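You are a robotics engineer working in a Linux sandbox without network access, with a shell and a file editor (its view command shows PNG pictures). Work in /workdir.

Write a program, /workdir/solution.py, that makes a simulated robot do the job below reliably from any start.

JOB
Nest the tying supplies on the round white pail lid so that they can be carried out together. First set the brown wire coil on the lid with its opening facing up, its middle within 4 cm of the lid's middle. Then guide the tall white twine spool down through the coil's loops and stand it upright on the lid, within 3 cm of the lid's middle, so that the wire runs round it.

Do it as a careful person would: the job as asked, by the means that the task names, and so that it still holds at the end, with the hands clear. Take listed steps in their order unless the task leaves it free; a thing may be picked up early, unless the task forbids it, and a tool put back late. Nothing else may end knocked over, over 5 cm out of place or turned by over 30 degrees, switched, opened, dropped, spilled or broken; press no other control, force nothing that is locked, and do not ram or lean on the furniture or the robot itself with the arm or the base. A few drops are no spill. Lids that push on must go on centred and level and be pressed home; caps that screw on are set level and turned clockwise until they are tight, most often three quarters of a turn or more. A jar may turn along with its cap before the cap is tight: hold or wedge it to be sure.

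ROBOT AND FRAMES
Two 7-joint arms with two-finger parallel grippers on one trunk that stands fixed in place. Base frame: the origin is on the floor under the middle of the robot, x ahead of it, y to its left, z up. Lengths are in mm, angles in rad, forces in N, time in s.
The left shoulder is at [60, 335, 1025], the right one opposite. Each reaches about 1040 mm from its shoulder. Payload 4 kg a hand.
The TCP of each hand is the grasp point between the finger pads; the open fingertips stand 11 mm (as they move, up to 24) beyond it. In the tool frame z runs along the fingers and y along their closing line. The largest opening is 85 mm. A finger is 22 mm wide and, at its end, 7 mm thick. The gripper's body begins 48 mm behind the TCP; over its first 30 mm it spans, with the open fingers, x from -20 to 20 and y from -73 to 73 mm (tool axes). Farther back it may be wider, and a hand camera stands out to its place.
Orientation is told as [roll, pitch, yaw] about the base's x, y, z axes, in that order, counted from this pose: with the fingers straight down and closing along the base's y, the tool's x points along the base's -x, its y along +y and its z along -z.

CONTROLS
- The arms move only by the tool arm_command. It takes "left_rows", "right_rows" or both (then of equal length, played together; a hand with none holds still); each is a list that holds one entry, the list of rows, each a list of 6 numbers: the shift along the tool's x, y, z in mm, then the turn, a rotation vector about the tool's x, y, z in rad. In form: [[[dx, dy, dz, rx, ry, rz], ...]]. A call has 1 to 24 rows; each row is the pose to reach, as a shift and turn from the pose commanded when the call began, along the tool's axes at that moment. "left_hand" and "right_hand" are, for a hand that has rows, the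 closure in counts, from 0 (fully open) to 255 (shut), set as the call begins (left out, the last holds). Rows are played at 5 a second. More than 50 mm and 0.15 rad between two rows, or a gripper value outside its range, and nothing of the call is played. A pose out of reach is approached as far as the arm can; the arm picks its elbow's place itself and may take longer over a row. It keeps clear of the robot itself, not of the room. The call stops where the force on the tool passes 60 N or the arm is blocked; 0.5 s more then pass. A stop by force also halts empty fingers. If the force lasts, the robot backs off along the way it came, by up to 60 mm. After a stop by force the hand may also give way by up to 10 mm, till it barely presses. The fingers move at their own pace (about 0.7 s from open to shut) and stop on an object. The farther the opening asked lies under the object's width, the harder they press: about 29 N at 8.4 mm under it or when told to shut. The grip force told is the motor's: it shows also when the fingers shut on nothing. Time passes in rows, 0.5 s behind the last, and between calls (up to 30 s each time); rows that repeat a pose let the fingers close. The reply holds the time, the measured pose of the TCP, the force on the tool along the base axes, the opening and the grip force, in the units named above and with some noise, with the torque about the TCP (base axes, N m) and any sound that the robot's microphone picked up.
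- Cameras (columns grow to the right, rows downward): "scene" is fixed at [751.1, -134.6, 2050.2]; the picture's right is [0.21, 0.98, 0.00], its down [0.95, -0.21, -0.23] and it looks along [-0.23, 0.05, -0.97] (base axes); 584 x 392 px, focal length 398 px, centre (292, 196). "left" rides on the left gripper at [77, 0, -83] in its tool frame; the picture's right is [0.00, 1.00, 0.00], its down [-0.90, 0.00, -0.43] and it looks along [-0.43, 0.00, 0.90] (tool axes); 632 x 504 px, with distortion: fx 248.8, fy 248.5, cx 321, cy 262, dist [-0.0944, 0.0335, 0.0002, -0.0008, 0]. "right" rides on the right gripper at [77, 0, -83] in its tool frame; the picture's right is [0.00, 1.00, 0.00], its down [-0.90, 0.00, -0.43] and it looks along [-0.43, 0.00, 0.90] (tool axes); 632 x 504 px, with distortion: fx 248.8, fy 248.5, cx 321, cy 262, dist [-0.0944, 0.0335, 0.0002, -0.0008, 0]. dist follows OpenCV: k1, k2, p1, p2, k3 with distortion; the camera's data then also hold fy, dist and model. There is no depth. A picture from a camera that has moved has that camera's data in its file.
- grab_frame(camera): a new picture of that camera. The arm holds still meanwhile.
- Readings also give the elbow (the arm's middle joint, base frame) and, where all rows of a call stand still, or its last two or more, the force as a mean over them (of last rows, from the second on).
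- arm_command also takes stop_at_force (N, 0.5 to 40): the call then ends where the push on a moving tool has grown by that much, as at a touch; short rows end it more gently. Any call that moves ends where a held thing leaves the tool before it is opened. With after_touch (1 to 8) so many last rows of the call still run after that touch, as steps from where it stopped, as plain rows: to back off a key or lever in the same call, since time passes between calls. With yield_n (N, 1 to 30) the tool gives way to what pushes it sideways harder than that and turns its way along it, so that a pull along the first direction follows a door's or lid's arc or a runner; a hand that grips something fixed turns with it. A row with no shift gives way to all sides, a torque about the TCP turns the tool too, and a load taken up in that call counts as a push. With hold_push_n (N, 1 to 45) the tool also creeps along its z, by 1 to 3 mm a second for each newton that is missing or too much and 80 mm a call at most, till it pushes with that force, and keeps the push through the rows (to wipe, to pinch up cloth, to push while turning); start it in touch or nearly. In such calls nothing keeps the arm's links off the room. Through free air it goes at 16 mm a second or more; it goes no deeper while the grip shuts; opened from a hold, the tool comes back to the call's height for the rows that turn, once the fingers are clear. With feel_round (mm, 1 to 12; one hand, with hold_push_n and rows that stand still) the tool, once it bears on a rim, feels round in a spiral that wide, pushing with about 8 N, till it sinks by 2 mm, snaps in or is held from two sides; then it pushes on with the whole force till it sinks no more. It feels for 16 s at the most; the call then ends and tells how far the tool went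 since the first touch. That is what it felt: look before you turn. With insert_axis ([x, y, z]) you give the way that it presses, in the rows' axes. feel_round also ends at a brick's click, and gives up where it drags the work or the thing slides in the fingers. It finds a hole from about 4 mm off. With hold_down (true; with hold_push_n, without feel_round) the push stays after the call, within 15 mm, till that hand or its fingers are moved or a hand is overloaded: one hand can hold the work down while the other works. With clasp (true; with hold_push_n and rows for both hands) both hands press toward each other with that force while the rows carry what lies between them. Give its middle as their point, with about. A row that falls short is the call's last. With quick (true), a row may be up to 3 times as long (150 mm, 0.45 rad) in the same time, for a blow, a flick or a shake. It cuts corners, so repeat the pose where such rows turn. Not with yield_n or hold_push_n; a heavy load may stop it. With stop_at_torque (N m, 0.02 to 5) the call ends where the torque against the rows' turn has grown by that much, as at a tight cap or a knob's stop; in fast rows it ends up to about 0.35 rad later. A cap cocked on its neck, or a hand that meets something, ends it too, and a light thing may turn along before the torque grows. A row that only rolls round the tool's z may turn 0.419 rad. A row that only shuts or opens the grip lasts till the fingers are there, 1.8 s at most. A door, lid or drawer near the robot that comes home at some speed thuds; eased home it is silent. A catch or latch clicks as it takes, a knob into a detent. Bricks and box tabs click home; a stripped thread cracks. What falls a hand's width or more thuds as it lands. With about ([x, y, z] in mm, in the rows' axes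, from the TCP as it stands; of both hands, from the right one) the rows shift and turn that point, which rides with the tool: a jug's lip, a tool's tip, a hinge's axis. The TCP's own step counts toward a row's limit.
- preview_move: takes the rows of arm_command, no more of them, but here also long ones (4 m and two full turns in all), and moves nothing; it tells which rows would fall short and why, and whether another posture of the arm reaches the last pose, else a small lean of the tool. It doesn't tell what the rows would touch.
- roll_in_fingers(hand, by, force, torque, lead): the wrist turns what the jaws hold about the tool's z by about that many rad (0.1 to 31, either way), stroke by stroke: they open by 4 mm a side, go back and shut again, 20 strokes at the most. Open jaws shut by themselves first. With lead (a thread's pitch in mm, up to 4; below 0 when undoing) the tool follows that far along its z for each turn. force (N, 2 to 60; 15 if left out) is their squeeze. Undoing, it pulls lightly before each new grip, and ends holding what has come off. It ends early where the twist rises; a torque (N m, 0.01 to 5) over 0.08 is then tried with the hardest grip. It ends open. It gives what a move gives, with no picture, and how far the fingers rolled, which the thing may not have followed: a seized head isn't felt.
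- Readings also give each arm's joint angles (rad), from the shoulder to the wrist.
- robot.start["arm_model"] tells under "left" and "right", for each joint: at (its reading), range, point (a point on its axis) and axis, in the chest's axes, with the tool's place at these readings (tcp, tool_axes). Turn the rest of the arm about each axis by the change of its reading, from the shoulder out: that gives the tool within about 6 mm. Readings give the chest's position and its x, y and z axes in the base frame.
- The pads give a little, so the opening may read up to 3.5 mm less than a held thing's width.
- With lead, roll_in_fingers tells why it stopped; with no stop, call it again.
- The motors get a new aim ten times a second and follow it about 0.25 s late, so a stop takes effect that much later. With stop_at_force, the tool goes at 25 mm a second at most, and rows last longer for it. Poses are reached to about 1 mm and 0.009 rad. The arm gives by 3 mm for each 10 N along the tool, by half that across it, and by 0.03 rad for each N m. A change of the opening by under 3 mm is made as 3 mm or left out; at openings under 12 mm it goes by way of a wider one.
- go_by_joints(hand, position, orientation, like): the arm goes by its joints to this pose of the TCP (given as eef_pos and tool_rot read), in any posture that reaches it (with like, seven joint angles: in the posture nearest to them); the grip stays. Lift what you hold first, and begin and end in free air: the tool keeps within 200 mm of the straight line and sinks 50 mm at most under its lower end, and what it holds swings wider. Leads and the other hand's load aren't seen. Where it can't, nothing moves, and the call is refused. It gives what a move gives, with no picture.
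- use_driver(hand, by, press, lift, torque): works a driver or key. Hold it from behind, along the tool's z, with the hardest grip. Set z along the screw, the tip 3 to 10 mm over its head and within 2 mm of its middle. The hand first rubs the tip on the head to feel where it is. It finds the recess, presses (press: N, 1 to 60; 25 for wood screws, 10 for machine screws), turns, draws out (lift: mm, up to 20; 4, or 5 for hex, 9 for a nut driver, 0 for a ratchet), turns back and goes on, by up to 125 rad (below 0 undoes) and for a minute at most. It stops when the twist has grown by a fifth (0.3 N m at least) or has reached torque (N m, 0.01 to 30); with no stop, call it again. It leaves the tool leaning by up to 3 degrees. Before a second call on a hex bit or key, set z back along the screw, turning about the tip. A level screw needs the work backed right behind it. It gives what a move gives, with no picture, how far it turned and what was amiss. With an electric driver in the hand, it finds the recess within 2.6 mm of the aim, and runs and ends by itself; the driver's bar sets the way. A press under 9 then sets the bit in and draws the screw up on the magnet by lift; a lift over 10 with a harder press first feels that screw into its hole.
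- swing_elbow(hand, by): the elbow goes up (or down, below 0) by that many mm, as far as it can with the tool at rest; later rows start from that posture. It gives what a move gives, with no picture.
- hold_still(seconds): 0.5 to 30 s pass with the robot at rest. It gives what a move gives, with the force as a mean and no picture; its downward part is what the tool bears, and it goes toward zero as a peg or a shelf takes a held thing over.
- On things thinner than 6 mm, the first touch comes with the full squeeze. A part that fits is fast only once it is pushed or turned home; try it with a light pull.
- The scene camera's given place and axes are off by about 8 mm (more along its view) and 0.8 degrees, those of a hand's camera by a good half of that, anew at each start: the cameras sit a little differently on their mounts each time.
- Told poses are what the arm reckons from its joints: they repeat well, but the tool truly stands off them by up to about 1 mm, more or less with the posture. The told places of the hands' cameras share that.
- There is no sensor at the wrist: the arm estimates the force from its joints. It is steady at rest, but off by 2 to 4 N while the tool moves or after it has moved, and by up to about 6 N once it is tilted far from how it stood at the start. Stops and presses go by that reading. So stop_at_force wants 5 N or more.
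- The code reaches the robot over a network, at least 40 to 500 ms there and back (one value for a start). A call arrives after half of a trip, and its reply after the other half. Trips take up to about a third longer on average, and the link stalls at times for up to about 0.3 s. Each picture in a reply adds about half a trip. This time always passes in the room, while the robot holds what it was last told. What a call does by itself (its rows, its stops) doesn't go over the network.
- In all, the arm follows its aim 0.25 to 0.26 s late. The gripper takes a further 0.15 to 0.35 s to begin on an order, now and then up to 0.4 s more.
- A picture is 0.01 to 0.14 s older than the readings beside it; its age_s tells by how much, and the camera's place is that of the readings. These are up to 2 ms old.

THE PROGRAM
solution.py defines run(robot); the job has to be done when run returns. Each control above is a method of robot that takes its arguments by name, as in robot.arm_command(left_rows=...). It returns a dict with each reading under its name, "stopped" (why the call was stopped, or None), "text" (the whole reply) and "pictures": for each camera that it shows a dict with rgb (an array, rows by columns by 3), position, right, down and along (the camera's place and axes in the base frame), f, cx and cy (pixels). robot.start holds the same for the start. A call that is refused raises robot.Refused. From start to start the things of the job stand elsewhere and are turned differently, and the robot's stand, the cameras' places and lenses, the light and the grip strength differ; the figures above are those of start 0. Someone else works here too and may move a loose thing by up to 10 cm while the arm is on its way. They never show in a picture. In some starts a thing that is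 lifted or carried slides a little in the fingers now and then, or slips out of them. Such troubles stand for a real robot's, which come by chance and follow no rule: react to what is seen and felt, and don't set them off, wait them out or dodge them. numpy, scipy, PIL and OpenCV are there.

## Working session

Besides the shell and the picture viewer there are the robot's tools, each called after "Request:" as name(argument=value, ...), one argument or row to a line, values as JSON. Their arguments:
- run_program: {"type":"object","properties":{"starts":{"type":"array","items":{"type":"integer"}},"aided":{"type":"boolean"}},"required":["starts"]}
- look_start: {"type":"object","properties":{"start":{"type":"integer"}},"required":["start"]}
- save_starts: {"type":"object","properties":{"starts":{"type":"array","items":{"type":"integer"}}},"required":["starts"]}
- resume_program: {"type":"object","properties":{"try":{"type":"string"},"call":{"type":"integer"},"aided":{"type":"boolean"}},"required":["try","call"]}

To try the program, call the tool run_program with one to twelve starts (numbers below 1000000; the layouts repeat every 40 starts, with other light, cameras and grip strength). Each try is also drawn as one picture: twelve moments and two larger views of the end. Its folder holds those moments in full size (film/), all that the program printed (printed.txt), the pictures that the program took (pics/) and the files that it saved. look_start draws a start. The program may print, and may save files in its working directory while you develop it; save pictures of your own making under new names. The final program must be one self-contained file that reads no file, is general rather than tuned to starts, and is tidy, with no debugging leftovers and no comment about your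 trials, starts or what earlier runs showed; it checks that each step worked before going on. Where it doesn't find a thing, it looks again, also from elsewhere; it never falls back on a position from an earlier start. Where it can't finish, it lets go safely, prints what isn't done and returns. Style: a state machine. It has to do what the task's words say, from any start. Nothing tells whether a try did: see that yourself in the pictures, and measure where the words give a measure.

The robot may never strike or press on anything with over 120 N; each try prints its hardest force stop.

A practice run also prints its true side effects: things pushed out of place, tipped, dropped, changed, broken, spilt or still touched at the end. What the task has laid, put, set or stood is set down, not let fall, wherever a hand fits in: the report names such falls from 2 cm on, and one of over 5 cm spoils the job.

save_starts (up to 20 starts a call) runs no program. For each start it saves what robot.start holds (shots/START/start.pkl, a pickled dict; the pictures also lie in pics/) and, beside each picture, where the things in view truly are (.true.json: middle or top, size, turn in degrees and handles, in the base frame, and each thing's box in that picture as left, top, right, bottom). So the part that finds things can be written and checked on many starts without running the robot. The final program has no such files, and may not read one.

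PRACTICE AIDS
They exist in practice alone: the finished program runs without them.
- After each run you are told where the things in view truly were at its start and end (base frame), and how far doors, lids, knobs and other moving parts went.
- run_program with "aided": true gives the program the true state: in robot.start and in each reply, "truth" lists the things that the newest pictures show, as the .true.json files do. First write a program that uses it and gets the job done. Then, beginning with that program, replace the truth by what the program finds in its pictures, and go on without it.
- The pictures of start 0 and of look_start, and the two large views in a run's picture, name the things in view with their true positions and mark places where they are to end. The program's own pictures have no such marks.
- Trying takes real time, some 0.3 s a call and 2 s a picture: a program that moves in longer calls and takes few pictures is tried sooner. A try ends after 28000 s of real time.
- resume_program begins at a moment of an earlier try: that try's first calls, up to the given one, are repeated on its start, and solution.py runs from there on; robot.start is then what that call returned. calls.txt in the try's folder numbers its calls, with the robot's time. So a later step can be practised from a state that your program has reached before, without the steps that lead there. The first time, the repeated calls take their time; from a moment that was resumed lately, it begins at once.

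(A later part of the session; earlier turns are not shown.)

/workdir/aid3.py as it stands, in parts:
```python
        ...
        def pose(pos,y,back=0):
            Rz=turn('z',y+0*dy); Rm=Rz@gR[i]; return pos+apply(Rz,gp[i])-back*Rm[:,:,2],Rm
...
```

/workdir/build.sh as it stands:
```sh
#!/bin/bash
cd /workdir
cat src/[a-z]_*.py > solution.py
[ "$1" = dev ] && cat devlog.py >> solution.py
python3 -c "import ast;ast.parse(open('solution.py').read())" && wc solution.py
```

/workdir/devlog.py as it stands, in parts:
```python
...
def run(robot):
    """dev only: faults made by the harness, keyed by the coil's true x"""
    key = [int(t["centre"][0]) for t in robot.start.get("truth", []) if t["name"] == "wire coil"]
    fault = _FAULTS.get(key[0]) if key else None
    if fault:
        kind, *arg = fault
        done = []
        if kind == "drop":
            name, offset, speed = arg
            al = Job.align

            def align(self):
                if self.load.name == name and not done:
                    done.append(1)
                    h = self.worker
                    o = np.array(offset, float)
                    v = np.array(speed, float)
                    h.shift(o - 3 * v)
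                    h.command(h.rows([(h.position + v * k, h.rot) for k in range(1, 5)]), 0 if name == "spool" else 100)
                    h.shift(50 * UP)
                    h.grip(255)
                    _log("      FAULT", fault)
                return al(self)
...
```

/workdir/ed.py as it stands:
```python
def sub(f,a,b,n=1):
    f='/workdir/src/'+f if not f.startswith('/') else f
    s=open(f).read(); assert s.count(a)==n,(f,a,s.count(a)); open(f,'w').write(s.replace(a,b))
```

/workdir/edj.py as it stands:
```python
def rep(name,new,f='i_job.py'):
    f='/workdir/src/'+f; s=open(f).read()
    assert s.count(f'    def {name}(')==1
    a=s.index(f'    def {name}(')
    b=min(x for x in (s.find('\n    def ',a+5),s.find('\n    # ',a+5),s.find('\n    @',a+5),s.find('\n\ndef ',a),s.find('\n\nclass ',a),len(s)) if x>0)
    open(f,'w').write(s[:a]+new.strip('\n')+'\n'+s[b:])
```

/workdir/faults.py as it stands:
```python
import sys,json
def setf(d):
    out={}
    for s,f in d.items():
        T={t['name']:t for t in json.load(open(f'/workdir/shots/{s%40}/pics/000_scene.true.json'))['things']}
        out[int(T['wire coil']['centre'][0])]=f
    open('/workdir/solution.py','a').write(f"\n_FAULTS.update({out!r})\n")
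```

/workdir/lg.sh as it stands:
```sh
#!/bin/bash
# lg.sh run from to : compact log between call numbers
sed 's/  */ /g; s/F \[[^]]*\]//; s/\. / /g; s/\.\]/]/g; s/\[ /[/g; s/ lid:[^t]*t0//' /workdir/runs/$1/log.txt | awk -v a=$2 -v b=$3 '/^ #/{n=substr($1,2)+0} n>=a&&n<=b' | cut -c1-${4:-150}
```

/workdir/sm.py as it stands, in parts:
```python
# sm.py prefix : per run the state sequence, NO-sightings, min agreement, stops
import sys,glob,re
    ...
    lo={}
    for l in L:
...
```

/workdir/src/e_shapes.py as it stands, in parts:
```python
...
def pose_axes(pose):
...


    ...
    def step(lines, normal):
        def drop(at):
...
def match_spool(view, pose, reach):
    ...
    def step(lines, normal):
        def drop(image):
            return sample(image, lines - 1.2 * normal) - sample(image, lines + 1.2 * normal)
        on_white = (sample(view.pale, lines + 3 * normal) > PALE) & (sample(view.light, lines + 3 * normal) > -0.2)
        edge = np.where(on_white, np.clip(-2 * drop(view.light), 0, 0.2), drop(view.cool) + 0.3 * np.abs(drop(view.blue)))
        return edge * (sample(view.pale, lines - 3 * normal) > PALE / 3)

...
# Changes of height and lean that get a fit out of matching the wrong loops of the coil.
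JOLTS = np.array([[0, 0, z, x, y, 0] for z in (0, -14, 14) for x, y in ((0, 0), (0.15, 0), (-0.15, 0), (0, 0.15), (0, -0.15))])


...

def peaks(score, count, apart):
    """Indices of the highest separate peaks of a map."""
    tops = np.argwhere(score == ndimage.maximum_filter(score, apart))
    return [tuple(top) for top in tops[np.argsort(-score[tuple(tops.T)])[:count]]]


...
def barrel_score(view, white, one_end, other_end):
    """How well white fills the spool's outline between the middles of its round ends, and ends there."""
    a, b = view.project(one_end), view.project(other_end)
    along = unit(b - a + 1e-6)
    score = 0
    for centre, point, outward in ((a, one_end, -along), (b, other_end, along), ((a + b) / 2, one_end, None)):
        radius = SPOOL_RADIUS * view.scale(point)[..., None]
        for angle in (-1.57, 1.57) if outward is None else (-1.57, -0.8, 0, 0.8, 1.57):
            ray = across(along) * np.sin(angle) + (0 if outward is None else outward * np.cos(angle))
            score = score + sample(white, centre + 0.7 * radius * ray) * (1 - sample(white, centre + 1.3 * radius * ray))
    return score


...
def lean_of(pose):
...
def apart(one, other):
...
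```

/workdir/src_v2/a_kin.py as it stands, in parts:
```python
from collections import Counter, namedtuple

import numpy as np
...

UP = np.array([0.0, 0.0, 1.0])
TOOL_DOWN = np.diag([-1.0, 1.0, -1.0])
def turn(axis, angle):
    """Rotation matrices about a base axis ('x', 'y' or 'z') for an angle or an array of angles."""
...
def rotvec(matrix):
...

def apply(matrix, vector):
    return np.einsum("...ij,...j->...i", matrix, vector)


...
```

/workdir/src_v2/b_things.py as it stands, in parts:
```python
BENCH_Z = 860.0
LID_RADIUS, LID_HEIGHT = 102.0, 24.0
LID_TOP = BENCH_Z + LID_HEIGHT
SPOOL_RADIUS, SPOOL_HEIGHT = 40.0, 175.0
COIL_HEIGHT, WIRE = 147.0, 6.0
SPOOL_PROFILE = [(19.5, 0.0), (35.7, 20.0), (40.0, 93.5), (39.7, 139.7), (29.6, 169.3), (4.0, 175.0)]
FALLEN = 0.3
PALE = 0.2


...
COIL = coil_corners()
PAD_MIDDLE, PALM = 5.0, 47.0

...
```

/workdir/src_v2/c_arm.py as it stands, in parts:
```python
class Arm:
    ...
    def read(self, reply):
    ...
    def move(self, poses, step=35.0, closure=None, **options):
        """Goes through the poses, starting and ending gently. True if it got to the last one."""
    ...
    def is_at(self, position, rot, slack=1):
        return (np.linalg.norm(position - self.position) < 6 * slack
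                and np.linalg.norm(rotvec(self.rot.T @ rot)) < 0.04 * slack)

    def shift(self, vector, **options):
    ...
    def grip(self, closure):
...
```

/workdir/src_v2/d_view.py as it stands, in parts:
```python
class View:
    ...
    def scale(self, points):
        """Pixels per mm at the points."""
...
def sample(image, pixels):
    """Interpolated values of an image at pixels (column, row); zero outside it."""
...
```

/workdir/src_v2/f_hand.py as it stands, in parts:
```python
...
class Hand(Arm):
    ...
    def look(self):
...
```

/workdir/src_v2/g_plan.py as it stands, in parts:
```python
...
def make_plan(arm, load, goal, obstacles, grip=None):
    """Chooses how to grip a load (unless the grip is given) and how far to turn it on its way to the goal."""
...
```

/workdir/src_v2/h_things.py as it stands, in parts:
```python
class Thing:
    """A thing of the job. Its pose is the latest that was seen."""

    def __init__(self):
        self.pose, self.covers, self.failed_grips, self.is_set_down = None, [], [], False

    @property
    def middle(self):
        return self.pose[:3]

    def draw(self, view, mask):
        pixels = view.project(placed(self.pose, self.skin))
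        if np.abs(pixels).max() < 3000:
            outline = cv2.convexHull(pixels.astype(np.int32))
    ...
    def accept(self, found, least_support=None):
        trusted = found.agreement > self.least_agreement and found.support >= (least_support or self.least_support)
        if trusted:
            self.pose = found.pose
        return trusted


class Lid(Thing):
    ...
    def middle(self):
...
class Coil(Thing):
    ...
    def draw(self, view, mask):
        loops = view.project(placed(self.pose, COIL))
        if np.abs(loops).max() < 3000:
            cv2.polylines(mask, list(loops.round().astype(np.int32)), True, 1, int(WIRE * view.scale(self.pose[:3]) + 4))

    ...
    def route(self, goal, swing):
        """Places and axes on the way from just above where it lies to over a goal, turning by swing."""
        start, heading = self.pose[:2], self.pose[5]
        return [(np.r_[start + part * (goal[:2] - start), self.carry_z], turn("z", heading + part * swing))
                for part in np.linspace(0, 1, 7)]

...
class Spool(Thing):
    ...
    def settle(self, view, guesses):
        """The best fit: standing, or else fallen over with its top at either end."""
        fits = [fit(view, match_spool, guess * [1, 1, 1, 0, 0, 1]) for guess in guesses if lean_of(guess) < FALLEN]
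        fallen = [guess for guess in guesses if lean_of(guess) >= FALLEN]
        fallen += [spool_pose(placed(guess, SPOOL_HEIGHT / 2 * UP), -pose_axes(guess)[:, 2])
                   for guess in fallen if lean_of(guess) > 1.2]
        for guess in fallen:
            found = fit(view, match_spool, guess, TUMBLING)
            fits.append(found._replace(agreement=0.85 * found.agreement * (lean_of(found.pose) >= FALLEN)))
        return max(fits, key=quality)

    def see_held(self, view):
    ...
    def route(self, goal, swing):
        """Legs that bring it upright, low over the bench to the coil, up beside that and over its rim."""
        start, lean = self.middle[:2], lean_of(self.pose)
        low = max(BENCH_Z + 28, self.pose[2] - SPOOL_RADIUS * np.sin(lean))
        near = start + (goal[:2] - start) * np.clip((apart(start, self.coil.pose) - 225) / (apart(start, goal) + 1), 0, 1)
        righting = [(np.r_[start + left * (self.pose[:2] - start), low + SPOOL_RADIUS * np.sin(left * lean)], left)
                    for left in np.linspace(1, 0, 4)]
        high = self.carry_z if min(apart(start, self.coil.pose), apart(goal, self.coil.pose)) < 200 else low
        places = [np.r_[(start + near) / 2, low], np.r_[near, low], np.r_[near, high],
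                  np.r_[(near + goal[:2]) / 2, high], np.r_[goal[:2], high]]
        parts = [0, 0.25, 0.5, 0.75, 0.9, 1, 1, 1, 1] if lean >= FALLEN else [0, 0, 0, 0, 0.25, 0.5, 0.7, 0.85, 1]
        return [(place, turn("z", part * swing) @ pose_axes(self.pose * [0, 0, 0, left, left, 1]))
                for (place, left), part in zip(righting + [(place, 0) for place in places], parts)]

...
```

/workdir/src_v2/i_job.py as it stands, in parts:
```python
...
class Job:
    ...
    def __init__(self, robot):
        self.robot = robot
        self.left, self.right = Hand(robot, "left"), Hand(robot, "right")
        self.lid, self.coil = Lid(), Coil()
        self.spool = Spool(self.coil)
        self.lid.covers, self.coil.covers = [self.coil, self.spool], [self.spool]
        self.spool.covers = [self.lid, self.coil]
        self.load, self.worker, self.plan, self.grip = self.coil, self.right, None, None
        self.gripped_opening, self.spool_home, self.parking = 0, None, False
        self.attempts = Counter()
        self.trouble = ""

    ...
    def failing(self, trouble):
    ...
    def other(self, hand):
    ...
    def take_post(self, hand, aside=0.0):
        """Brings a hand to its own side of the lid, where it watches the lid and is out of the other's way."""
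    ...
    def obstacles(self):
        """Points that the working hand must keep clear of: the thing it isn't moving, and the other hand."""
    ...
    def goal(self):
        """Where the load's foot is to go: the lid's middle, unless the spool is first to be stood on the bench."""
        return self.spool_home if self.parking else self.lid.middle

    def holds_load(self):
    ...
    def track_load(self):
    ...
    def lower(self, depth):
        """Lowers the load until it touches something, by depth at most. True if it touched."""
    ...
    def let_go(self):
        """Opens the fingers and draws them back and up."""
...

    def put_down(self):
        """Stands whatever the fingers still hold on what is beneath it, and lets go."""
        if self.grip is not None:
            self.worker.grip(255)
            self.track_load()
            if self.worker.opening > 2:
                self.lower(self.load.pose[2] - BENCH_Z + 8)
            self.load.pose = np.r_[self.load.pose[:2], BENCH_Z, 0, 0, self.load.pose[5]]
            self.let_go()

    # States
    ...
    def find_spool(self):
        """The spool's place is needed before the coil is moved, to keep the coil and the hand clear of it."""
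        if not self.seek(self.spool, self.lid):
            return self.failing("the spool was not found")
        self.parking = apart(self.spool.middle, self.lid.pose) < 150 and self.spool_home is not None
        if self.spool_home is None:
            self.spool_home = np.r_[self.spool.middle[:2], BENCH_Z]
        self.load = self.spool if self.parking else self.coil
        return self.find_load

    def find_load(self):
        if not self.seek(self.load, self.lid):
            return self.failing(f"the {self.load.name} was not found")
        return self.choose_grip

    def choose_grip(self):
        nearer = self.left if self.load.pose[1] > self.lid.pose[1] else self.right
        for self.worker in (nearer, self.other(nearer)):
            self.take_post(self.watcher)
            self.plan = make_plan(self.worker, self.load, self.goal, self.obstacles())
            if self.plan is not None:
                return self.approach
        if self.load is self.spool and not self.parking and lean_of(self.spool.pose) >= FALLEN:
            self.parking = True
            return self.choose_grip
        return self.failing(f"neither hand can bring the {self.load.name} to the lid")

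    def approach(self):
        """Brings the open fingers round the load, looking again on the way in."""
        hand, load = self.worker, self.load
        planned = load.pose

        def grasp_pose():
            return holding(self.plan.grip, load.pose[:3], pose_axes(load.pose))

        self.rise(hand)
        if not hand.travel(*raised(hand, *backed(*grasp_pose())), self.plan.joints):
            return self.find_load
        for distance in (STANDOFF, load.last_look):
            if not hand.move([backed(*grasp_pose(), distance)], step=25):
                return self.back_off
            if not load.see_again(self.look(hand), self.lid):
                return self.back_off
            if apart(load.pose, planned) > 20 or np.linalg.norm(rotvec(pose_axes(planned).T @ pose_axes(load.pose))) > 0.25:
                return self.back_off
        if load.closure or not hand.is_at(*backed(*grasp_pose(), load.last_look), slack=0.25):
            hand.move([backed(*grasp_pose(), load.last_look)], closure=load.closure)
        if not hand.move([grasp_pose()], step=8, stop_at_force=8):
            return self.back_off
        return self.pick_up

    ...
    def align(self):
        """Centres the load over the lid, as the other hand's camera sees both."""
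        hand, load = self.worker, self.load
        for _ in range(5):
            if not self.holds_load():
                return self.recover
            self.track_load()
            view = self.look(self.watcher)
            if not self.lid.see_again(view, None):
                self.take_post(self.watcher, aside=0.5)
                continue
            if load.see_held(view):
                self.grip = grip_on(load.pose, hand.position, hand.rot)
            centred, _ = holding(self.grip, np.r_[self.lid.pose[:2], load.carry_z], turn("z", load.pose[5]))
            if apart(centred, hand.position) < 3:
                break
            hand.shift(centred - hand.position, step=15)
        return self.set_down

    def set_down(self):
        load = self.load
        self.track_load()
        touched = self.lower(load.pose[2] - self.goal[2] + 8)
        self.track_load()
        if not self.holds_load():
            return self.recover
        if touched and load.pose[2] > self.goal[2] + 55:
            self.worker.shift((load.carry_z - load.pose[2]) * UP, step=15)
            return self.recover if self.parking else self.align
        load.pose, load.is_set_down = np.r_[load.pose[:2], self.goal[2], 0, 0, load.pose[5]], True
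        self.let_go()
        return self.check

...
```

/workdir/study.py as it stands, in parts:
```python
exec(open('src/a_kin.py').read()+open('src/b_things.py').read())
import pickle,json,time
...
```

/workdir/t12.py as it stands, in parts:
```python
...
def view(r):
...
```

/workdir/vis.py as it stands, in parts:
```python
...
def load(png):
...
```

```bash
cd /workdir && python3 - <<'E'
from ed import sub
from edj import rep
sub('h_things.py','''    """A thing of the job. Its pose is the latest that was seen."""

    def __init__(self):
        self.pose, self.covers, self.failed_grips, self.is_set_down = None, [], [], False
''','''    """A thing of the job. Its pose is the latest that was seen, its home the place where it was first seen."""

    def __init__(self):
        self.pose, self.home = None, None
        self.covers, self.failed_grips, self.is_set_down = [], [], False
''')
sub('h_things.py','''            self.pose = found.pose
        return trusted''','''            self.pose = found.pose
            if self.home is None:
                self.home = np.r_[self.middle[:2], BENCH_Z]
        return trusted''')
sub('h_things.py','''        """Places and axes on the way from just above where it lies to over a goal, turning by swing."""
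        start, heading = self.pose[:2], self.pose[5]
        return [(np.r_[start + part * (goal[:2] - start), self.carry_z], turn("z", heading + part * swing))''','''        """Places and axes from above where it lies to over a goal, turning by swing. Off the lid it clears the spool."""
        start, heading = self.pose[:2], self.pose[5]
        height = self.carry_z if goal[2] == LID_TOP else LID_TOP + SPOOL_HEIGHT
        return [(np.r_[start + part * (goal[:2] - start), height], turn("z", heading + part * swing))''')
sub('h_things.py','''            fits.append(found._replace(agreement=0.85 * found.agreement * (lean_of(found.pose) >= FALLEN)))
        return max(fits, key=quality)
''','''            fits.append(found._replace(agreement=0.85 * found.agreement * self.can_lie(found.pose)))
        return max(fits, key=quality)

    def can_lie(self, pose):
        """A fallen spool lies flat, unless it is near enough to lean on the coil."""
        return abs(lean_of(pose) - np.pi / 2) < 0.25 or (lean_of(pose) >= FALLEN and apart(pose, self.coil.pose) < 250)
''')
sub('i_job.py','self.gripped_opening, self.spool_home, self.parking = 0, None, False','self.gripped_opening, self.parking = 0, False')
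sub('i_job.py','''        """Where the load's foot is to go: the lid's middle, unless the spool is first to be stood on the bench."""
        return self.spool_home if self.parking else self.lid.middle''','''        """Where the load's foot is to go: the lid's middle, unless it is first to be parked on the bench."""
        return self.load.home if self.parking else self.lid.middle''')
sub('i_job.py','''        self.parking = apart(self.spool.middle, self.lid.pose) < 150 and self.spool_home is not None
        if self.spool_home is None:
            self.spool_home = np.r_[self.spool.middle[:2], BENCH_Z]
''','''        self.parking = apart(self.spool.middle, self.lid.pose) < 170 < apart(self.spool.home, self.lid.pose)
''')
rep('choose_grip','''
    def choose_grip(self):
        """Plans the transfer. A fallen spool may have to be parked first, or even to be freed from the coil."""
        nearer = self.left if self.load.pose[1] > self.lid.pose[1] else self.right
        for self.worker in (nearer, self.other(nearer)):
            self.take_post(self.watcher)
            self.plan = make_plan(self.worker, self.load, self.goal, self.obstacles())
            if self.plan is not None:
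                return self.approach
        if self.load is self.spool and not self.parking and lean_of(self.spool.pose) >= FALLEN:
            self.parking = True
            return self.choose_grip
        if self.load is self.spool and apart(self.spool.middle, self.coil.pose) < 200:
            self.load, self.parking = self.coil, True
            return self.find_load
        return self.failing(f"neither hand can move the {self.load.name}")
''')
rep('put_down','''
    def put_down(self):
        """Stands whatever the fingers still hold on what is beneath it, and lets go."""
        if self.grip is not None:
            self.worker.grip(255)
            self.track_load()
            self.load.is_set_down = self.worker.opening > 2 and self.lower(self.load.pose[2] - BENCH_Z + 8)
            self.load.pose = np.r_[self.load.pose[:2], BENCH_Z, 0, 0, self.load.pose[5]]
            self.let_go()
''')
sub('i_job.py','''            if apart(centred, hand.position) < 3:
                break
            hand.shift(centred - hand.position, step=15)
        return self.set_down''','''            if apart(centred, hand.position) < 3:
                return self.set_down
            hand.shift(centred - hand.position, step=15)
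        return self.recover''')
E
grep -n "spool_home" -r src; awk 'length>120{print FILENAME": "FNR": "length}' src/*.py
```

```text
src/e_shapes.py: 91: 122
src/e_shapes.py: 106: 127
src/e_shapes.py: 162: 121
src/h_things.py: 82: 121
src/h_things.py: 120: 121
src/h_things.py: 206: 122
src/i_job.py: 197: 124
```

```bash
cd /workdir && python3 - <<'E'
from ed import sub
from edj import rep
rep('put_down','''
    def release(self, is_set_down):
        """Lets go of the load, and notes where it should now stand."""
        pose = self.load.pose
        base = LID_TOP if apart(pose, self.lid.pose) < LID_RADIUS else BENCH_Z
        self.load.pose, self.load.is_set_down = np.r_[pose[:2], base, 0, 0, pose[5]], is_set_down
        self.let_go()

    def put_down(self):
        """Stands whatever the fingers still hold on what is beneath it, and lets go."""
        if self.grip is not None:
            self.worker.grip(255)
            self.track_load()
            touched = self.worker.opening > 2 and self.lower(self.load.pose[2] - BENCH_Z + 8)
            self.release(is_set_down=touched and self.holds_load())
''')
sub('i_job.py','''        load.pose, load.is_set_down = np.r_[load.pose[:2], self.goal[2], 0, 0, load.pose[5]], True
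        self.let_go()
''','''        self.release(is_set_down=True)
''')
sub('i_job.py','''            if apart(load.pose, planned) > 20 or np.linalg.norm(rotvec(pose_axes(planned).T @ pose_axes(load.pose))) > 0.25:
''','''            if apart(load.pose, planned) > 20 or angle_between(pose_axes(load.pose), pose_axes(planned)) > 0.25:
''')
sub('a_kin.py','''def apply(matrix, vector):''','''def angle_between(axes, other_axes):
    return np.linalg.norm(rotvec(axes.T @ other_axes))


def apply(matrix, vector):''')
sub('c_arm.py','''        return (np.linalg.norm(position - self.position) < 6 * slack
                and np.linalg.norm(rotvec(self.rot.T @ rot)) < 0.04 * slack)''','''        return np.linalg.norm(position - self.position) < 6 * slack and angle_between(rot, self.rot) < 0.04 * slack''')
sub('h_things.py','''        """Places and axes from above where it lies to over a goal, turning by swing. Off the lid it clears the spool."""''','''        """Places and axes from above where it lies to over a goal, turning by swing.

        On the way off the lid it goes high enough to clear the spool."""''')
sub('h_things.py','else LID_TOP + SPOOL_HEIGHT\n','else LID_TOP + SPOOL_HEIGHT + 15\n')
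sub('h_things.py','''            cv2.polylines(mask, list(loops.round().astype(np.int32)), True, 1, int(WIRE * view.scale(self.pose[:3]) + 4))''','''            width = int(WIRE * view.scale(self.middle) + 4)
            cv2.polylines(mask, list(loops.round().astype(np.int32)), True, 1, width)''')
sub('h_things.py','''        near = start + (goal[:2] - start) * np.clip((apart(start, self.coil.pose) - 225) / (apart(start, goal) + 1), 0, 1)''','''        share = np.clip((apart(start, self.coil.pose) - 225) / (apart(start, goal) + 1), 0, 1)
        near = start + share * (goal[:2] - start)''')
sub('e_shapes.py','''        edge = np.where(on_white, np.clip(-2 * drop(view.light), 0, 0.2), drop(view.cool) + 0.3 * np.abs(drop(view.blue)))
''','''        to_brighter = np.clip(-2 * drop(view.light), 0, 0.2)
        edge = np.where(on_white, to_brighter, drop(view.cool) + 0.3 * np.abs(drop(view.blue)))
''')
sub('e_shapes.py','''JOLTS = np.array([[0, 0, z, x, y, 0] for z in (0, -14, 14) for x, y in ((0, 0), (0.15, 0), (-0.15, 0), (0, 0.15), (0, -0.15))])''','''JOLTS = np.array([[0, 0, z, x, y, 0] for z in (0, -14, 14)
                  for x, y in ((0, 0), (0.15, 0), (-0.15, 0), (0, 0.15), (0, -0.15))])''')
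sub('e_shapes.py','''            score = score + sample(white, centre + 0.7 * radius * ray) * (1 - sample(white, centre + 1.3 * radius * ray))''','''            within, beyond = (sample(white, centre + part * radius * ray) for part in (0.7, 1.3))
            score = score + within * (1 - beyond)''')
sub('e_shapes.py','''def peaks(score, count, apart):''','''def peaks(score, count, spacing):''')
sub('e_shapes.py','ndimage.maximum_filter(score, apart)','ndimage.maximum_filter(score, spacing)')
sub('a_kin.py','''from collections import Counter, namedtuple
''','''"""Nests the wire coil and the twine spool on the pail lid.

The scene camera says where to look. The hands' cameras then measure each thing by fitting its shape to their pictures.
One hand carries a thing while the other watches it being centred over the lid. It is lowered until it touches, and
the result is looked at before the next step. Job, at the end of the file, is the state machine.

Lengths are in mm and angles in rad, in the base frame unless said otherwise."""
from collections import Counter, namedtuple
''')
def head(f,t):
    p='/workdir/src/'+f; s=open(p).read(); open(p,'w').write('\n\n# ---- '+t+'\n\n'+s.lstrip('\n'))
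sub('a_kin.py','''UP = np.array([0.0, 0.0, 1.0])''','''
# ---- Geometry and the arms' joints

UP = np.array([0.0, 0.0, 1.0])''')
head('b_things.py',"The things' shapes")
head('c_arm.py',"Moving an arm")
head('d_view.py',"Pictures")
head('e_shapes.py',"Finding the things in a picture")
head('f_hand.py',"The hands' cameras")
head('g_plan.py',"Planning grips and ways")
head('h_things.py',"The things")
head('i_job.py',"The job")
sub('b_things.py','''SPOOL_PROFILE = [''','''# Radius and height of the rings that outline the spool.
SPOOL_PROFILE = [''')
sub('b_things.py','''FALLEN = 0.3
PALE = 0.2
''','''# The lean from which the spool counts as fallen, and how much paler than the bench a white thing is at least.
FALLEN, PALE = 0.3, 0.2
''')
sub('b_things.py','''PAD_MIDDLE, PALM''','''# How far the pads' middle lies beyond the TCP, and the palm behind it.
PAD_MIDDLE, PALM''')
E
python3 - <<'E'
s=open('/workdir/devlog.py').read()
s=s.replace("name, offset, speed = arg","name, offset, speed, tip = (*arg, (0, 0, 0))[:4]")
s=s.replace("                    h.shift(o - 3 * v)\n","                    h.shift(o - 3 * v)\n                    h.move([(h.position, Rotation.from_rotvec(tip).as_matrix() @ h.rot)])\n")
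open('/workdir/devlog.py','w').write(s)
E
./build.sh; awk 'length>120{print FILENAME": "FNR": "length}' src/*.py; python3 -m pyflakes solution.py 2>&1 | head; python3 ev1.py | cut -c1-150; python3 ev5.py 013_start24 016_start2 016_start12 017_start9 017_start14 017_start23 016_start53 016_start26 2>&1 | tail -30
```

```text
 1298  7480 61550 solution.py
python3.13: No module named pyflakes
0 wire d   2 y   1 a1.00 s 20 (0.02   1) | pail d   4 a1.00 s 90 (0.12  11) | twin d   8 a0.68 s 61 (0.28  23) 1.4
1 wire d  13 y   0 a1.00 s 82 (0.04   3) | pail d  11 a1.00 s 90 (0.29  20) | twin d  12 a0.96 s 86 (0.63  45) 1.2
2 wire d  11 y   0 a1.00 s 29 (0.00   0) | pail d   8 a1.00 s 90 (0.24  20) | twin d  11 a0.76 s 68 (0.28  25) 1.3
3 wire d   4 y  -1 a0.00 s  0 (0.00   0) | pail d   9 a1.00 s 90 (0.12  11) | twin d  18 a0.90 s 81 (0.36  32) 1.2
4 wire d  29 y  -0 a0.98 s127 (0.14  11) | pail d  31 a1.00 s 90 (0.21  16) | twin d  29 a0.91 s 82 (0.40  36) 1.3
5 wire d 191 y 131 a0.33 s  4 (0.00   0) | pail d   7 a1.00 s 56 (0.40  23) | twin d   6 a1.00 s 90 (0.49  33) 1.2
6 wire d   8 y  -0 a1.00 s123 (0.23  22) | pail d   5 a1.00 s 90 (0.13  12) | twin d 419 a0.27 s 24 (0.26  23) 1.2
7 wire d  19 y  -0 a0.98 s113 (0.16  20) | pail d  10 a0.94 s 79 (0.35  17) | twin d   6 a0.88 s 79 (0.31  28) 1.2
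8 wire d  15 y  -2 a0.00 s  0 (0.00   0) | pail d  15 a1.00 s 90 (0.17  15) | twin d  14 a1.00 s 90 (0.32  29) 1.2
9 wire d   5 y  -1 a1.00 s 68 (0.41  18) | pail d   9 a1.00 s 90 (0.15  12) | twin d  13 a0.86 s 77 (0.40  36) 1.2
10 wire d  18 y  -0 a0.98 s104 (0.16  13) | pail d  12 a0.99 s 89 (0.24  10) | twin d   7 a0.94 s 85 (0.30  27) 1.2
11 wire d   4 y   0 a1.00 s 82 (0.15  12) | pail d   5 a1.00 s 90            | twin d   9 a0.84 s 76 (0.38  34) 1.2
12 wire d  21 y  -1 a0.80 s  8 (0.00   0) | pail d  20 a0.98 s 88 (0.24  22) | twin d  17 a0.99 s 89 (0.64  25) 1.2
13 wire d  16 y-178 a0.00 s  0 (0.00   0) | pail d   9 a1.00 s 90 (0.25  12) | twin d   8 a1.00 s 90 (0.44  40) 1.2
14 wire d  20 y   0 a1.00 s 51 (0.45  20) | pail d  23 a1.00 s 90 (0.23  21) | twin d  26 a0.99 s 89 (0.29  26) 1.2
15 wire d 270 y -22 a0.23 s  7 (0.33   1) | pail d   2 a1.00 s 90 (0.17  15) | twin d   2 a1.00 s 90 (0.60  54) 1.2
16 wire d  14 y   0 a1.00 s110 (0.09   5) | pail d  19 a0.90 s 54 (0.50  18) | twin d 492 a0.41 s 37 (0.42  34) 1.2
17 wire d   6 y  -1 a1.00 s122 (0.14  23) | pail d  16 a1.00 s 90            | twin d  17 a0.96 s 86 (0.30  27) 1.2
18 wire d  16 y   0 a1.00 s121 (0.26  34) | pail d  16 a0.99 s 68 (0.19  15) | twin d  14 a0.89 s 80 (0.44  28) 1.2
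19 wire d  12 y   1 a1.00 s143 (0.11  12) | pail d  10 a1.00 s 90 (0.24   8) | twin d 374 a0.23 s 21 (0.27  18) 1.2
20 wire d  14 y  -0 a0.95 s148 (0.39  59) | pail d  10 a1.00 s 90            | twin d  11 a0.79 s 71 (0.43  39) 1.3
21 wire d   3 y   2 a1.00 s 16 (0.09   6) | pail d   5 a1.00 s 90 (0.12  11) | twin d   8 a0.97 s 87 (0.29  26) 1.2
22 wire d   3 y   0 a1.00 s106 (0.10  16) | pail d   1 a1.00 s 90 (0.21  14) | twin d   2 a0.84 s 76 (0.28  25) 1.2
23 wire d  15 y  -0 a1.00 s 32 (0.24  11) | pail d  18 a0.95 s 77 (0.19  17) | twin d  16 a0.94 s 85 (0.47  42) 1.2
24 wire d   3 y   1 a1.00 s 98 (0.12  13) | pail d   7 a1.00 s 90 (0.41  14) | twin d  11 a0.88 s 79 (0.38  27) 1.2
25 wire d  12 y  -0 a1.00 s 49 (0.53  25) | pail d  16 a0.49 s 44 (0.17  15) | twin d  16 a0.92 s 83 (0.33  30) 1.3
26 wire d   6 y  -1 a1.00 s 94 (0.11  16) | pail d   4 a0.99 s 83 (0.23  15) | twin d   7 a0.96 s 86 (0.23  21) 1.3
27 wire d  15 y   0 a1.00 s 73 (0.16  16) | pail d   7 a0.94 s 66 (0.59  20) | twin d  11 a0.97 s 87 (0.67  29) 1.3
28 wire d  14 y  -1 a0.84 s 64 (0.07   5) | pail d  11 a1.00 s 90 (0.16  13) | twin d  14 a0.97 s 87 (0.73  35) 1.2
29 wire d  19 y   0 a1.00 s102 (0.14  20) | pail d  15 a1.00 s 90 (0.18  16) | twin d  18 a0.98 s 88 (0.26  23) 1.2
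016_start12 39 right true tilt 0 err [  5.8  58.9 -64.3] axis [-0.1  -0.98  0.16] a0.60 s52 True 0.5
017_start14 75 right true tilt 0 err [2.1 2.9 0.5] axis [-0.  0.  1.] a0.91 s43 False 0.9
017_start14 76 left true tilt 0 err [ 2.2 -6.   0.5] axis [-0.  0.  1.] a0.94 s60 True 0.9
017_start23 29 left true tilt 0 err [ 6.  -0.8  0.5] axis [0. 0. 1.] a0.63 s57 True 0.5
017_start23 51 right true tilt 0 err [ 2.2  8.5 -0.5] axis [0. 0. 1.] a1.00 s78 True 0.9
017_start23 62 right true tilt 0 err [  0.9   4.8 -17.1] axis [-0.06 -0.32  0.94] a0.73 s49 True 0.9
017_start23 73 right true tilt 0 err [3.5 5.2 0.5] axis [-0.  0.  1.] a0.98 s51 True 0.9
017_start23 74 right true tilt 0 err [3.7 5.4 0.5] axis [-0.  0.  1.] a0.98 s48 True 0.9
016_start26 48 right true tilt 0 err [3.4 5.7 0.5] axis [-0.  0.  1.] a0.98 s57 True 0.8
016_start26 49 right true tilt 0 err [3.3 5.3 0.5] axis [-0.  0.  1.] a0.96 s55 True 0.8
```

```bash
cd /workdir && ./build.sh dev && python3 - <<'E'
import faults
faults.setf({11:('drop','spool',(0,0,0),(0,0,0)),
 9:('drop','spool',(0,300,-150),(0,0,0),(0.6,0,0)),
 23:('drop','spool',(0,260,-150),(0,0,0),(-0.55,0,0)),
 14:('drop','spool',(0,0,-60),(0,0,0),(0.3,0,0)),
 17:('drop','spool',(0,0,-60),(0,0,0),(0,0.3,0)),
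})
E
tail -2 solution.py
```

```text
 1428  7994 66592 solution.py

_FAULTS.update({575: ('drop', 'spool', (0, 0, 0), (0, 0, 0)), 491: ('drop', 'spool', (0, 300, -150), (0, 0, 0), (0.6, 0, 0)), 422: ('drop', 'spool', (0, 260, -150), (0, 0, 0), (-0.55, 0, 0)), 452: ('drop', 'spool', (0, 0, -60), (0, 0, 0), (0.3, 0, 0)), 502: ('drop', 'spool', (0, 0, -60), (0, 0, 0), (0, 0.3, 0))})
```

Request:
run_program(
  starts=[11,9,23,14,17],
  aided=true,
)

```text
start 11: the program ran to its end; ended at 305 s after 97 calls; force stops 0; side effects: twine ball tipped; twine ball was dropped, not set down; twine spool was let fall 17 cm into its place; picture: runs/018_start11/film.png
truly, at the start (base frame, mm): wire coil middle [575.0, -488.0, 933.0], turned -35.0 degrees; pail lid middle [507.0, -52.0, 872.0], turned 10.0 degrees; twine spool middle [398.0, 305.0, 947.0], turned 140.0 degrees; glass stirring rod middle [585.0, 283.0, 864.0], turned -173.0 degrees; fuel beaker middle [675.0, 123.0, 908.0], turned -85.0 degrees
truly, at the end (base frame, mm): wire coil middle [507.0, -53.0, 957.0], turned -80.0 degrees; pail lid middle [507.0, -52.0, 872.0], turned 10.0 degrees; twine spool middle [520.0, -105.0, 964.0], turned 79.0 degrees; lye beaker middle [683.0, -77.0, 895.0], turned -85.0 degrees; magnetic stir bar middle [711.0, -165.0, 864.0], turned -95.0 degrees; methanol beaker middle [782.0, -168.0, 908.0], turned -85.0 degrees; fuel beaker middle [675.0, 123.0, 908.0], turned -85.0 degrees; oil beaker middle [775.0, 22.0, 908.0], turned -85.0 degrees
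truly, parts that move: tube spinner switch turns from 0 (shut) to 70 (open) degrees: 0 at the start, 0 to 0 on the way, 0 at the end; stirrer hotplate stir switch turns from 0 (shut) to 70 (open) degrees: 0 at the start, 0 to 0 on the way, 0 at the end; acidity meter switch slides from 0 (shut) to 12 (open) mm: -0 at the start, -0 to -0 on the way, -0 at the end; stirrer hotplate heat dial turns from 0 (shut) to 140 (open) degrees: 0 at the start, 0 to 0 on the way, 0 at the end
Not done: the spool does not stand inside the coil; step 'find_load' failed too often for the spool.

start 9: the program ran to its end; ended at 612 s after 232 calls; force stops 0; side effects: none; picture: runs/018_start9/film.png
truly, at the start (base frame, mm): wire coil middle [491.0, -344.0, 933.0], turned -80.0 degrees; pail lid middle [479.0, 18.0, 872.0], turned -150.0 degrees; twine spool middle [615.0, 436.0, 947.0], turned 143.0 degrees; lye beaker middle [694.0, -189.0, 895.0], turned -96.0 degrees; magnetic stir bar middle [704.0, -281.0, 864.0], turned -106.0 degrees; fuel beaker middle [725.0, 9.0, 908.0], turned -96.0 degrees; methanol beaker middle [773.0, -298.0, 908.0], turned -96.0 degrees; oil beaker middle [803.0, -110.0, 908.0], turned -96.0 degrees
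truly, at the end (base frame, mm): wire coil middle [502.0, 50.0, 956.0], turned -88.0 degrees; pail lid middle [502.0, 48.0, 872.0], turned -147.0 degrees; twine spool middle [501.0, 46.0, 971.0], turned -47.0 degrees; lye beaker middle [694.0, -189.0, 895.0], turned -96.0 degrees; magnetic stir bar middle [704.0, -281.0, 864.0], turned -106.0 degrees; glass stirring rod middle [668.0, 183.0, 864.0], turned 176.0 degrees; tag roll middle [728.0, 330.0, 885.0], turned 174.0 degrees; methanol beaker middle [773.0, -298.0, 908.0], turned -96.0 degrees
truly, parts that move: acidity meter switch slides from 0 (shut) to 12 (open) mm: -0 at the start, -0 to -0 on the way, -0 at the end; bench scale tare key slides from 0 (shut) to 5 (open) mm: -0 at the start, -0 to -0 on the way, -0 at the end; label printer print key slides from 0 (shut) to 5 (open) mm: -0 at the start, -0 to -0 on the way, -0 at the end
Done: the coil lies on the lid and the spool stands inside it.

start 23: the program ran to its end; ended at 190 s after 78 calls; force stops 0; side effects: none; picture: runs/018_start23/film.png
truly, at the start (base frame, mm): wire coil middle [422.0, -299.0, 933.0], turned -152.0 degrees; pail lid middle [449.0, 28.0, 872.0], turned -93.0 degrees; twine spool middle [561.0, 307.0, 947.0], turned 88.0 degrees; lye beaker middle [661.0, -172.0, 895.0], turned -96.0 degrees; fuel beaker middle [693.0, 26.0, 908.0], turned -96.0 degrees; magnetic stir bar middle [671.0, -264.0, 864.0], turned -106.0 degrees; oil beaker middle [770.0, -94.0, 908.0], turned -96.0 degrees; methanol beaker middle [739.0, -282.0, 908.0], turned -96.0 degrees; glass stirring rod middle [637.0, 200.0, 864.0], turned 176.0 degrees
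truly, at the end (base frame, mm): wire coil middle [450.0, 28.0, 956.0], turned -107.0 degrees; pail lid middle [449.0, 28.0, 872.0], turned -93.0 degrees; twine spool middle [452.0, 28.0, 971.0], turned 33.0 degrees; lye beaker middle [661.0, -172.0, 895.0], turned -96.0 degrees; glass stirring rod middle [637.0, 200.0, 864.0], turned 176.0 degrees; magnetic stir bar middle [671.0, -264.0, 864.0], turned -106.0 degrees; tag roll middle [699.0, 347.0, 885.0], turned 174.0 degrees
truly, parts that move: acidity meter switch slides from 0 (shut) to 12 (open) mm: -0 at the start, -0 to -0 on the way, -0 at the end; bench scale tare key slides from 0 (shut) to 5 (open) mm: -0 at the start, -0 to -0 on the way, -0 at the end; label printer print key slides from 0 (shut) to 5 (open) mm: -0 at the start, -0 to -0 on the way, -0 at the end
Done: the coil lies on the lid and the spool stands inside it.

start 14: the program ran to its end; ended at 207 s after 76 calls; force stops 0; side effects: twine ball was dropped, not set down; twine spool was let fall 11 cm into its place; picture: runs/018_start14/film.png
truly, at the start (base frame, mm): wire coil middle [452.0, -318.0, 933.0], turned -57.0 degrees; pail lid middle [452.0, 87.0, 872.0], turned -73.0 degrees; twine spool middle [555.0, 424.0, 947.0], turned -142.0 degrees; lye beaker middle [682.0, -120.0, 895.0], turned -96.0 degrees
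truly, at the end (base frame, mm): wire coil middle [451.0, 90.0, 956.0], turned -73.0 degrees; pail lid middle [453.0, 87.0, 872.0], turned -73.0 degrees; twine spool middle [452.0, 84.0, 971.0], turned -158.0 degrees; lye beaker middle [682.0, -120.0, 895.0], turned -96.0 degrees; glass stirring rod middle [652.0, 252.0, 864.0], turned 176.0 degrees; magnetic stir bar middle [693.0, -211.0, 864.0], turned -106.0 degrees; tag roll middle [712.0, 400.0, 885.0], turned 174.0 degrees
truly, parts that move: acidity meter switch slides from 0 (shut) to 12 (open) mm: -0 at the start, -0 to -0 on the way, -0 at the end; bench scale tare key slides from 0 (shut) to 5 (open) mm: -0 at the start, -0 to -0 on the way, -0 at the end; label printer print key slides from 0 (shut) to 5 (open) mm: -0 at the start, -0 to -0 on the way, -0 at the end
Done: the coil lies on the lid and the spool stands inside it.

start 17: the program ran to its end; ended at 342 s after 136 calls; force stops 0; side effects: twine ball was dropped, not set down; twine spool was let fall 9 cm into its place; picture: runs/018_start17/film.png
truly, at the start (base frame, mm): wire coil middle [502.0, -456.0, 933.0], turned -80.0 degrees; pail lid middle [441.0, -57.0, 872.0], turned -57.0 degrees; twine spool middle [515.0, 380.0, 947.0], turned 78.0 degrees; lye beaker middle [649.0, -96.0, 895.0], turned -92.0 degrees; magnetic stir bar middle [665.0, -187.0, 864.0], turned -102.0 degrees; methanol beaker middle [735.0, -200.0, 908.0], turned -92.0 degrees; glass stirring rod middle [599.0, 273.0, 864.0], turned 180.0 degrees; fuel beaker middle [667.0, 103.0, 908.0], turned -92.0 degrees; oil beaker middle [752.0, -10.0, 908.0], turned -92.0 degrees; titration beaker middle [727.0, -410.0, 898.0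], turned -92.0 degrees
truly, at the end (base frame, mm): wire coil middle [439.0, -58.0, 956.0], turned -81.0 degrees; pail lid middle [441.0, -57.0, 872.0], turned -57.0 degrees; twine spool middle [443.0, -60.0, 971.0], turned 90.0 degrees; glass stirring rod middle [599.0, 273.0, 864.0], turned 180.0 degrees; fuel beaker middle [667.0, 103.0, 908.0], turned -92.0 degrees; tag roll middle [649.0, 424.0, 885.0], turned 178.0 degrees
truly, parts that move: burette stopcock turns from 0 (shut) to 90 (open) degrees: -0 at the start, -0 to -0 on the way, -0 at the end; acidity meter switch slides from 0 (shut) to 12 (open) mm: -0 at the start, -0 to -0 on the way, -0 at the end; bench scale tare key slides from 0 (shut) to 5 (open) mm: -0 at the start, -0 to -0 on the way, -0 at the end; label printer print key slides from 0 (shut) to 5 (open) mm: -0 at the start, -0 to -0 on the way, -0 at the end; flow cup cock turns from 0 (shut) to 90 (open) degrees: -0 at the start, -0 to -0 on the way, -0 at the end; stirrer hotplate stir switch turns from 0 (shut) to 70 (open) degrees: 0 at the start, 0 to 0 on the way, 0 at the end; stirrer hotplate heat dial turns from 0 (shut) to 140 (open) degrees: 0 at the start, 0 to 0 on the way, 0 at the end
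Done: the coil lies on the lid and the spool stands inside it.
```

```bash
cd /workdir && python3 sm.py 018 | cut -c1-700; ./lg.sh 018_start14 42 80 150
```

```text
start9 find_l find_d choos appro pick_ carry align set_d check find_d choos appro pick_ recov check find_d choos appro pick_ carry align recov check find_l find_d choos appro pick_ carry align set_d check find_l find_d choos appro pick_ carry align set_d check find_l find_d choos appro pick_ carry align set_d check find_d choos choos appro pick_ carry set_d check find_d choos appro pick_ recov check find_d choos appro pick_ carry align set_d check l0.88/48 s0.67/48 c0.77/28 NO19 #8:    #8 go_by_joints REFUS
start11 find_l find_d choos appro pick_ carry align set_d check find_d choos appro pick_ carry align recov check find_d choos appro back_ find_d choos appro back_ find_d choos appro back_ find_d choos appro back_ find_d choos appro back_ give_ l0.92/48 s0.71/47 c0.84/57 NO1 #45:    #45 arm_c left t128 [
start14 find_l find_d choos appro pick_ carry align set_d check find_d choos appro pick_ carry align recov check find_d choos appro pick_ carry align set_d check l0.94/50 s0.68/56 c0.9/66  #45:    #45 arm_c left t123 [
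start17 find_l find_d choos appro pick_ carry align set_d check find_d choos appro pick_ carry recov check find_d choos appro pick_ carry recov check find_d choos appro pick_ carry align recov check find_d choos appro back_ find_d choos appro pick_ carry recov check find_d choos appro pick_ carry align set_d check l0.89/40 s0.81/45 c0.93/64 NO3 #60:the held thing left the t #82:    #82 arm_c left t209 [ #109:the held thing left the t
start23 find_l find_d choos appro pick_ carry align set_d check find_d choos appro pick_ carry align recov check find_d choos appro pick_ carry align set_d check l0.92/48 s0.63/47 c0.81/43 
 #42 arm_c left t118 [451.4 84.4 1201.3] w 78.8  
ALIGN spool left
 #43 arm_c left t119 [451.1 84.4 1141.6] w 78.8  
 #44 arm_c left t121 [450.9 84.5 1142.3] w 78.8  
 #45 arm_c left t123 [450.9 84.6 1142 ] w 85.3  ['heard: thud']
 #46 arm_c left t124 [451.6 85 1192.3] w 85.3  
 #47 arm_c left t126 [451.6 84.9 1192 ] w 0.0  
 FAULT ('drop', 'spool', (0, 0, -60), (0, 0, 0), (0.3, 0, 0))
RECOVER spool left
 #48 arm_c left t128 [451.6 84.9 1192 ] w 0.0  
 #49 arm_c left t130 [451.6 84.9 1192 ] w 85.3  
 #50 arm_c left t132 [384.5 20.6 1268.2] w 85.3  
CHECK spool left
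 #51 go_by left t144 [342.8 364.6 1125.5] w 85.3  
 #52 look right coil:[451 90 956] y-73 t0 spool:[455 114 971] y-158 t0
 see lid (452,85,860 l0 h0) a1.00 s56 
 see coil (451,90,884 l0 h-73) a0.97 s127 
FIND_LOAD spool left
 #53 go_by left t151 [310.5 199 1140.7] w 85.3  
 #54 look left coil:[451 90 956] y-73 t0 spool:[455 114 971] y-158 t0
 see spool (458,113,884 l0 h0) a1.00 s72 
CHOOSE_GRIP spool left
 plan (array([0 , 0 , 131.5]), array([0.5, 0.5, -0.6]), 0, array([1.4, 0.3, 0.2, 1.5, 0.7, 1.7, -2 ]))
APPROACH spool left
 #55 go_by left t162 [382.9 74.8 1150.1] w 85.3  
 #56 arm_c left t163 [392.4 47.9 1092 ] w 85.3  
 #57 look left coil:[451 90 956] y-73 t0 spool:[455 114 971] y-158 t0
 see spool (456,116,884 l0 h0) a1.00 s56 
 #58 arm_c left t165 [423.5 83.6 1055 ] w 85.3  
 #59 look left coil:[451 90 956] y-73 t0 spool:[455 114 971] y-158 t0
 see spool (455,115,884 l0 h0) a1.00 s69 
 #60 arm_c left t166 [422.9 82.1 1053.8] w 85.3  
 #61 arm_c left t170 [454.8 114.8 1015.4] w 85.3  
PICK_UP spool left
 #62 arm_c left t171 [454.9 114.8 1015.4] w 79.7  
 #63 arm_c left t172 [454.8 115.3 1018.8] w 79.7  
CARRY spool left
 #64 look right coil:[451 90 957] y-73 t0 spool:[455 115 975] y-158 t0
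 see lid (452,85,860 l0 h0) a0.98 s57 
 plan (array([0 , 0 , 131.5]), array([0.5, 0.5, -0.6]), 0, array([1.2, 0.5, 0.2, 1.7, 0.8, 1.3, -2.1]))
 #65 arm_c left t174 [455.1 115.3 1019.6] w 79.7  
 #66 arm_c left t177 [455.5 115.2 1201.8] w 79.7  
 #67 arm_c left t178 [452.1 84.9 1199.5] w 79.7  
ALIGN spool left
 #68 look right coil:[451 90 957] y-73 t0 spool:[451 84 1155] y-158 t1
 see lid (452,85,860 l0 h0) a0.96 s67 
SET_DOWN spool left
 #69 arm_c left t185 [452.9 84.2 1042.7] w 79.7  
 #70 arm_c left t188 [452.5 83.4 1015.8] w 79.7  stopped in row 9 (left hand): the force on the tool changed by as much as w 
 #71 arm_c left t189 [452.5 83.4 1015.8] w 85.3  
 #72 arm_c left t192 [387.2 18.6 1092.6] w 85.3  
 #73 arm_c left t193 [378.3 46.9 1149.9] w 85.3  
CHECK spool left
 #74 go_by left t206 [343.2 364.8 1126.1] w 85.3  
 #75 look right coil:[451 90 956] y-73 t0 spool:[452 84 971] y-158 t0
 see lid (452,85,860 l0 h0) a0.94 s51 
 see coil (451,89,884 l0 h-73) a0.98 s133 
 #76 look right coil:[451 90 956] y-73 t0 spool:[452 84 971] y-158 t0
 see lid (452,85,860 l0 h0) a0.98 s56 
 see spool (453,87,884 l0 h-0) a1.00 s61 
```

```bash
cd /workdir && ./lg.sh 018_start11 50 100 140 | grep -v "go_by\|plan (" 
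```

```text
 #50 arm_c left t139 [476.7 -3.8 1355.2] w 84.7  
CHECK spool left
 #52 look right coil:[507 -53 957] y-80 t0 spool:[520 -105 964] y79 t39
 see lid (506,-55,860 l0 h0) a0.92 s48 
 see coil (507,-53,884 l0 h-80) a0.84 s133 
FIND_LOAD spool left
 #54 look right coil:[507 -53 957] y-80 t0 spool:[520 -105 964] y79 t39
 see spool (436,-70,884 l0 h0) a1.00 s39 NO
 #56 look right coil:[507 -53 957] y-80 t0 spool:[520 -105 964] y79 t39
 see spool (510,-73,905 l31 h0) a0.85 s60 
CHOOSE_GRIP spool left
APPROACH spool right
 #58 arm_c right t169 [506.7 -255.9 1056.4] w 84.7  
 #59 look right coil:[507 -53 957] y-80 t0 spool:[520 -105 964] y79 t39
 see spool (526,-54,898 l39 h0) a0.85 s70 
BACK_OFF spool right
 #60 arm_c right t173 [506.4 -256 1056.7] w 84.7  
 #61 arm_c right t176 [505.1 -370.1 1094.6] w 84.7  
 #62 arm_c right t178 [482.9 -353.3 1150.2] w 84.7  
FIND_LOAD spool right
 #64 look left coil:[507 -53 957] y-80 t0 spool:[520 -105 964] y79 t39
 see spool (535,-61,895 l33 h0) a0.85 s70 
CHOOSE_GRIP spool right
APPROACH spool right
 #67 arm_c right t209 [472.3 -68.4 1098.8] w 84.7  
 #68 look right coil:[507 -53 957] y-80 t0 spool:[520 -105 964] y79 t39
 see spool (588,-146,881 l31 h0) a0.80 s58 
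BACK_OFF spool right
 #69 arm_c right t213 [472.1 -68.5 1099.1] w 84.7  
 #70 arm_c right t215 [430.5 -12.5 1196.6] w 84.7  
FIND_LOAD spool right
 #72 look right coil:[507 -53 957] y-80 t0 spool:[520 -105 964] y79 t39
 see spool (501,-75,901 l29 h0) a0.85 s51 
CHOOSE_GRIP spool right
APPROACH spool right
 #74 arm_c right t235 [452.6 -87.5 1108.9] w 84.7  
 #75 look right coil:[507 -53 957] y-80 t0 spool:[520 -105 964] y79 t39
 see spool (574,-104,880 l29 h0) a0.80 s58 
BACK_OFF spool right
 #76 arm_c right t238 [452.5 -87.4 1109.2] w 84.7  
 #77 arm_c right t241 [402.1 -36.8 1206.2] w 84.7  
FIND_LOAD spool right
 #79 look right coil:[507 -53 957] y-80 t0 spool:[520 -105 964] y79 t39
 see spool (504,-78,903 l27 h0) a0.80 s47 
CHOOSE_GRIP spool right
APPROACH spool right
 #81 arm_c right t261 [477.9 -247.1 1067.1] w 84.7  
 #82 look right coil:[507 -53 957] y-80 t0 spool:[520 -105 964] y79 t39
 see spool (489,-66,896 l36 h-0) a0.80 s61 
 #83 arm_c right t264 [507.1 -197.1 1021.5] w 84.7  
 #84 look right coil:[507 -53 957] y-80 t0 spool:[520 -105 964] y79 t39
 see spool (535,-55,898 l39 h0) a0.85 s74 
BACK_OFF spool right
 #85 arm_c right t268 [507.2 -197.4 1021.2] w 84.7  
 #86 arm_c right t271 [498.4 -312.5 1057.5] w 84.7  
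 #87 arm_c right t272 [460.3 -287.3 1149.9] w 84.7  
FIND_LOAD spool right
 #89 look right coil:[507 -53 957] y-80 t0 spool:[520 -105 964] y79 t39
 see spool (530,-51,900 l40 h0) a0.81 s65 
CHOOSE_GRIP spool right
APPROACH spool left
 #92 arm_c left t295 [483.7 -133.9 1116.7] w 84.7  
 #93 look left coil:[507 -53 957] y-80 t0 spool:[520 -105 964] y79 t39
 see spool (535,-58,905 l38 h0) a0.85 s64 
 #94 arm_c left t298 [494.7 -132.2 1068.1] w 84.7  
 #95 look left coil:[507 -53 957] y-80 t0 spool:[520 -105 964] y79 t39
 see spool (501,-74,902 l30 h0) a0.85 s55 
BACK_OFF spool left
 #96 arm_c left t301 [494.6 -132.4 1067.9] w 84.7  
 #97 arm_c left t304 [456.8 -126.6 1182.5] w 84.7  
GIVE_UP spool left
```

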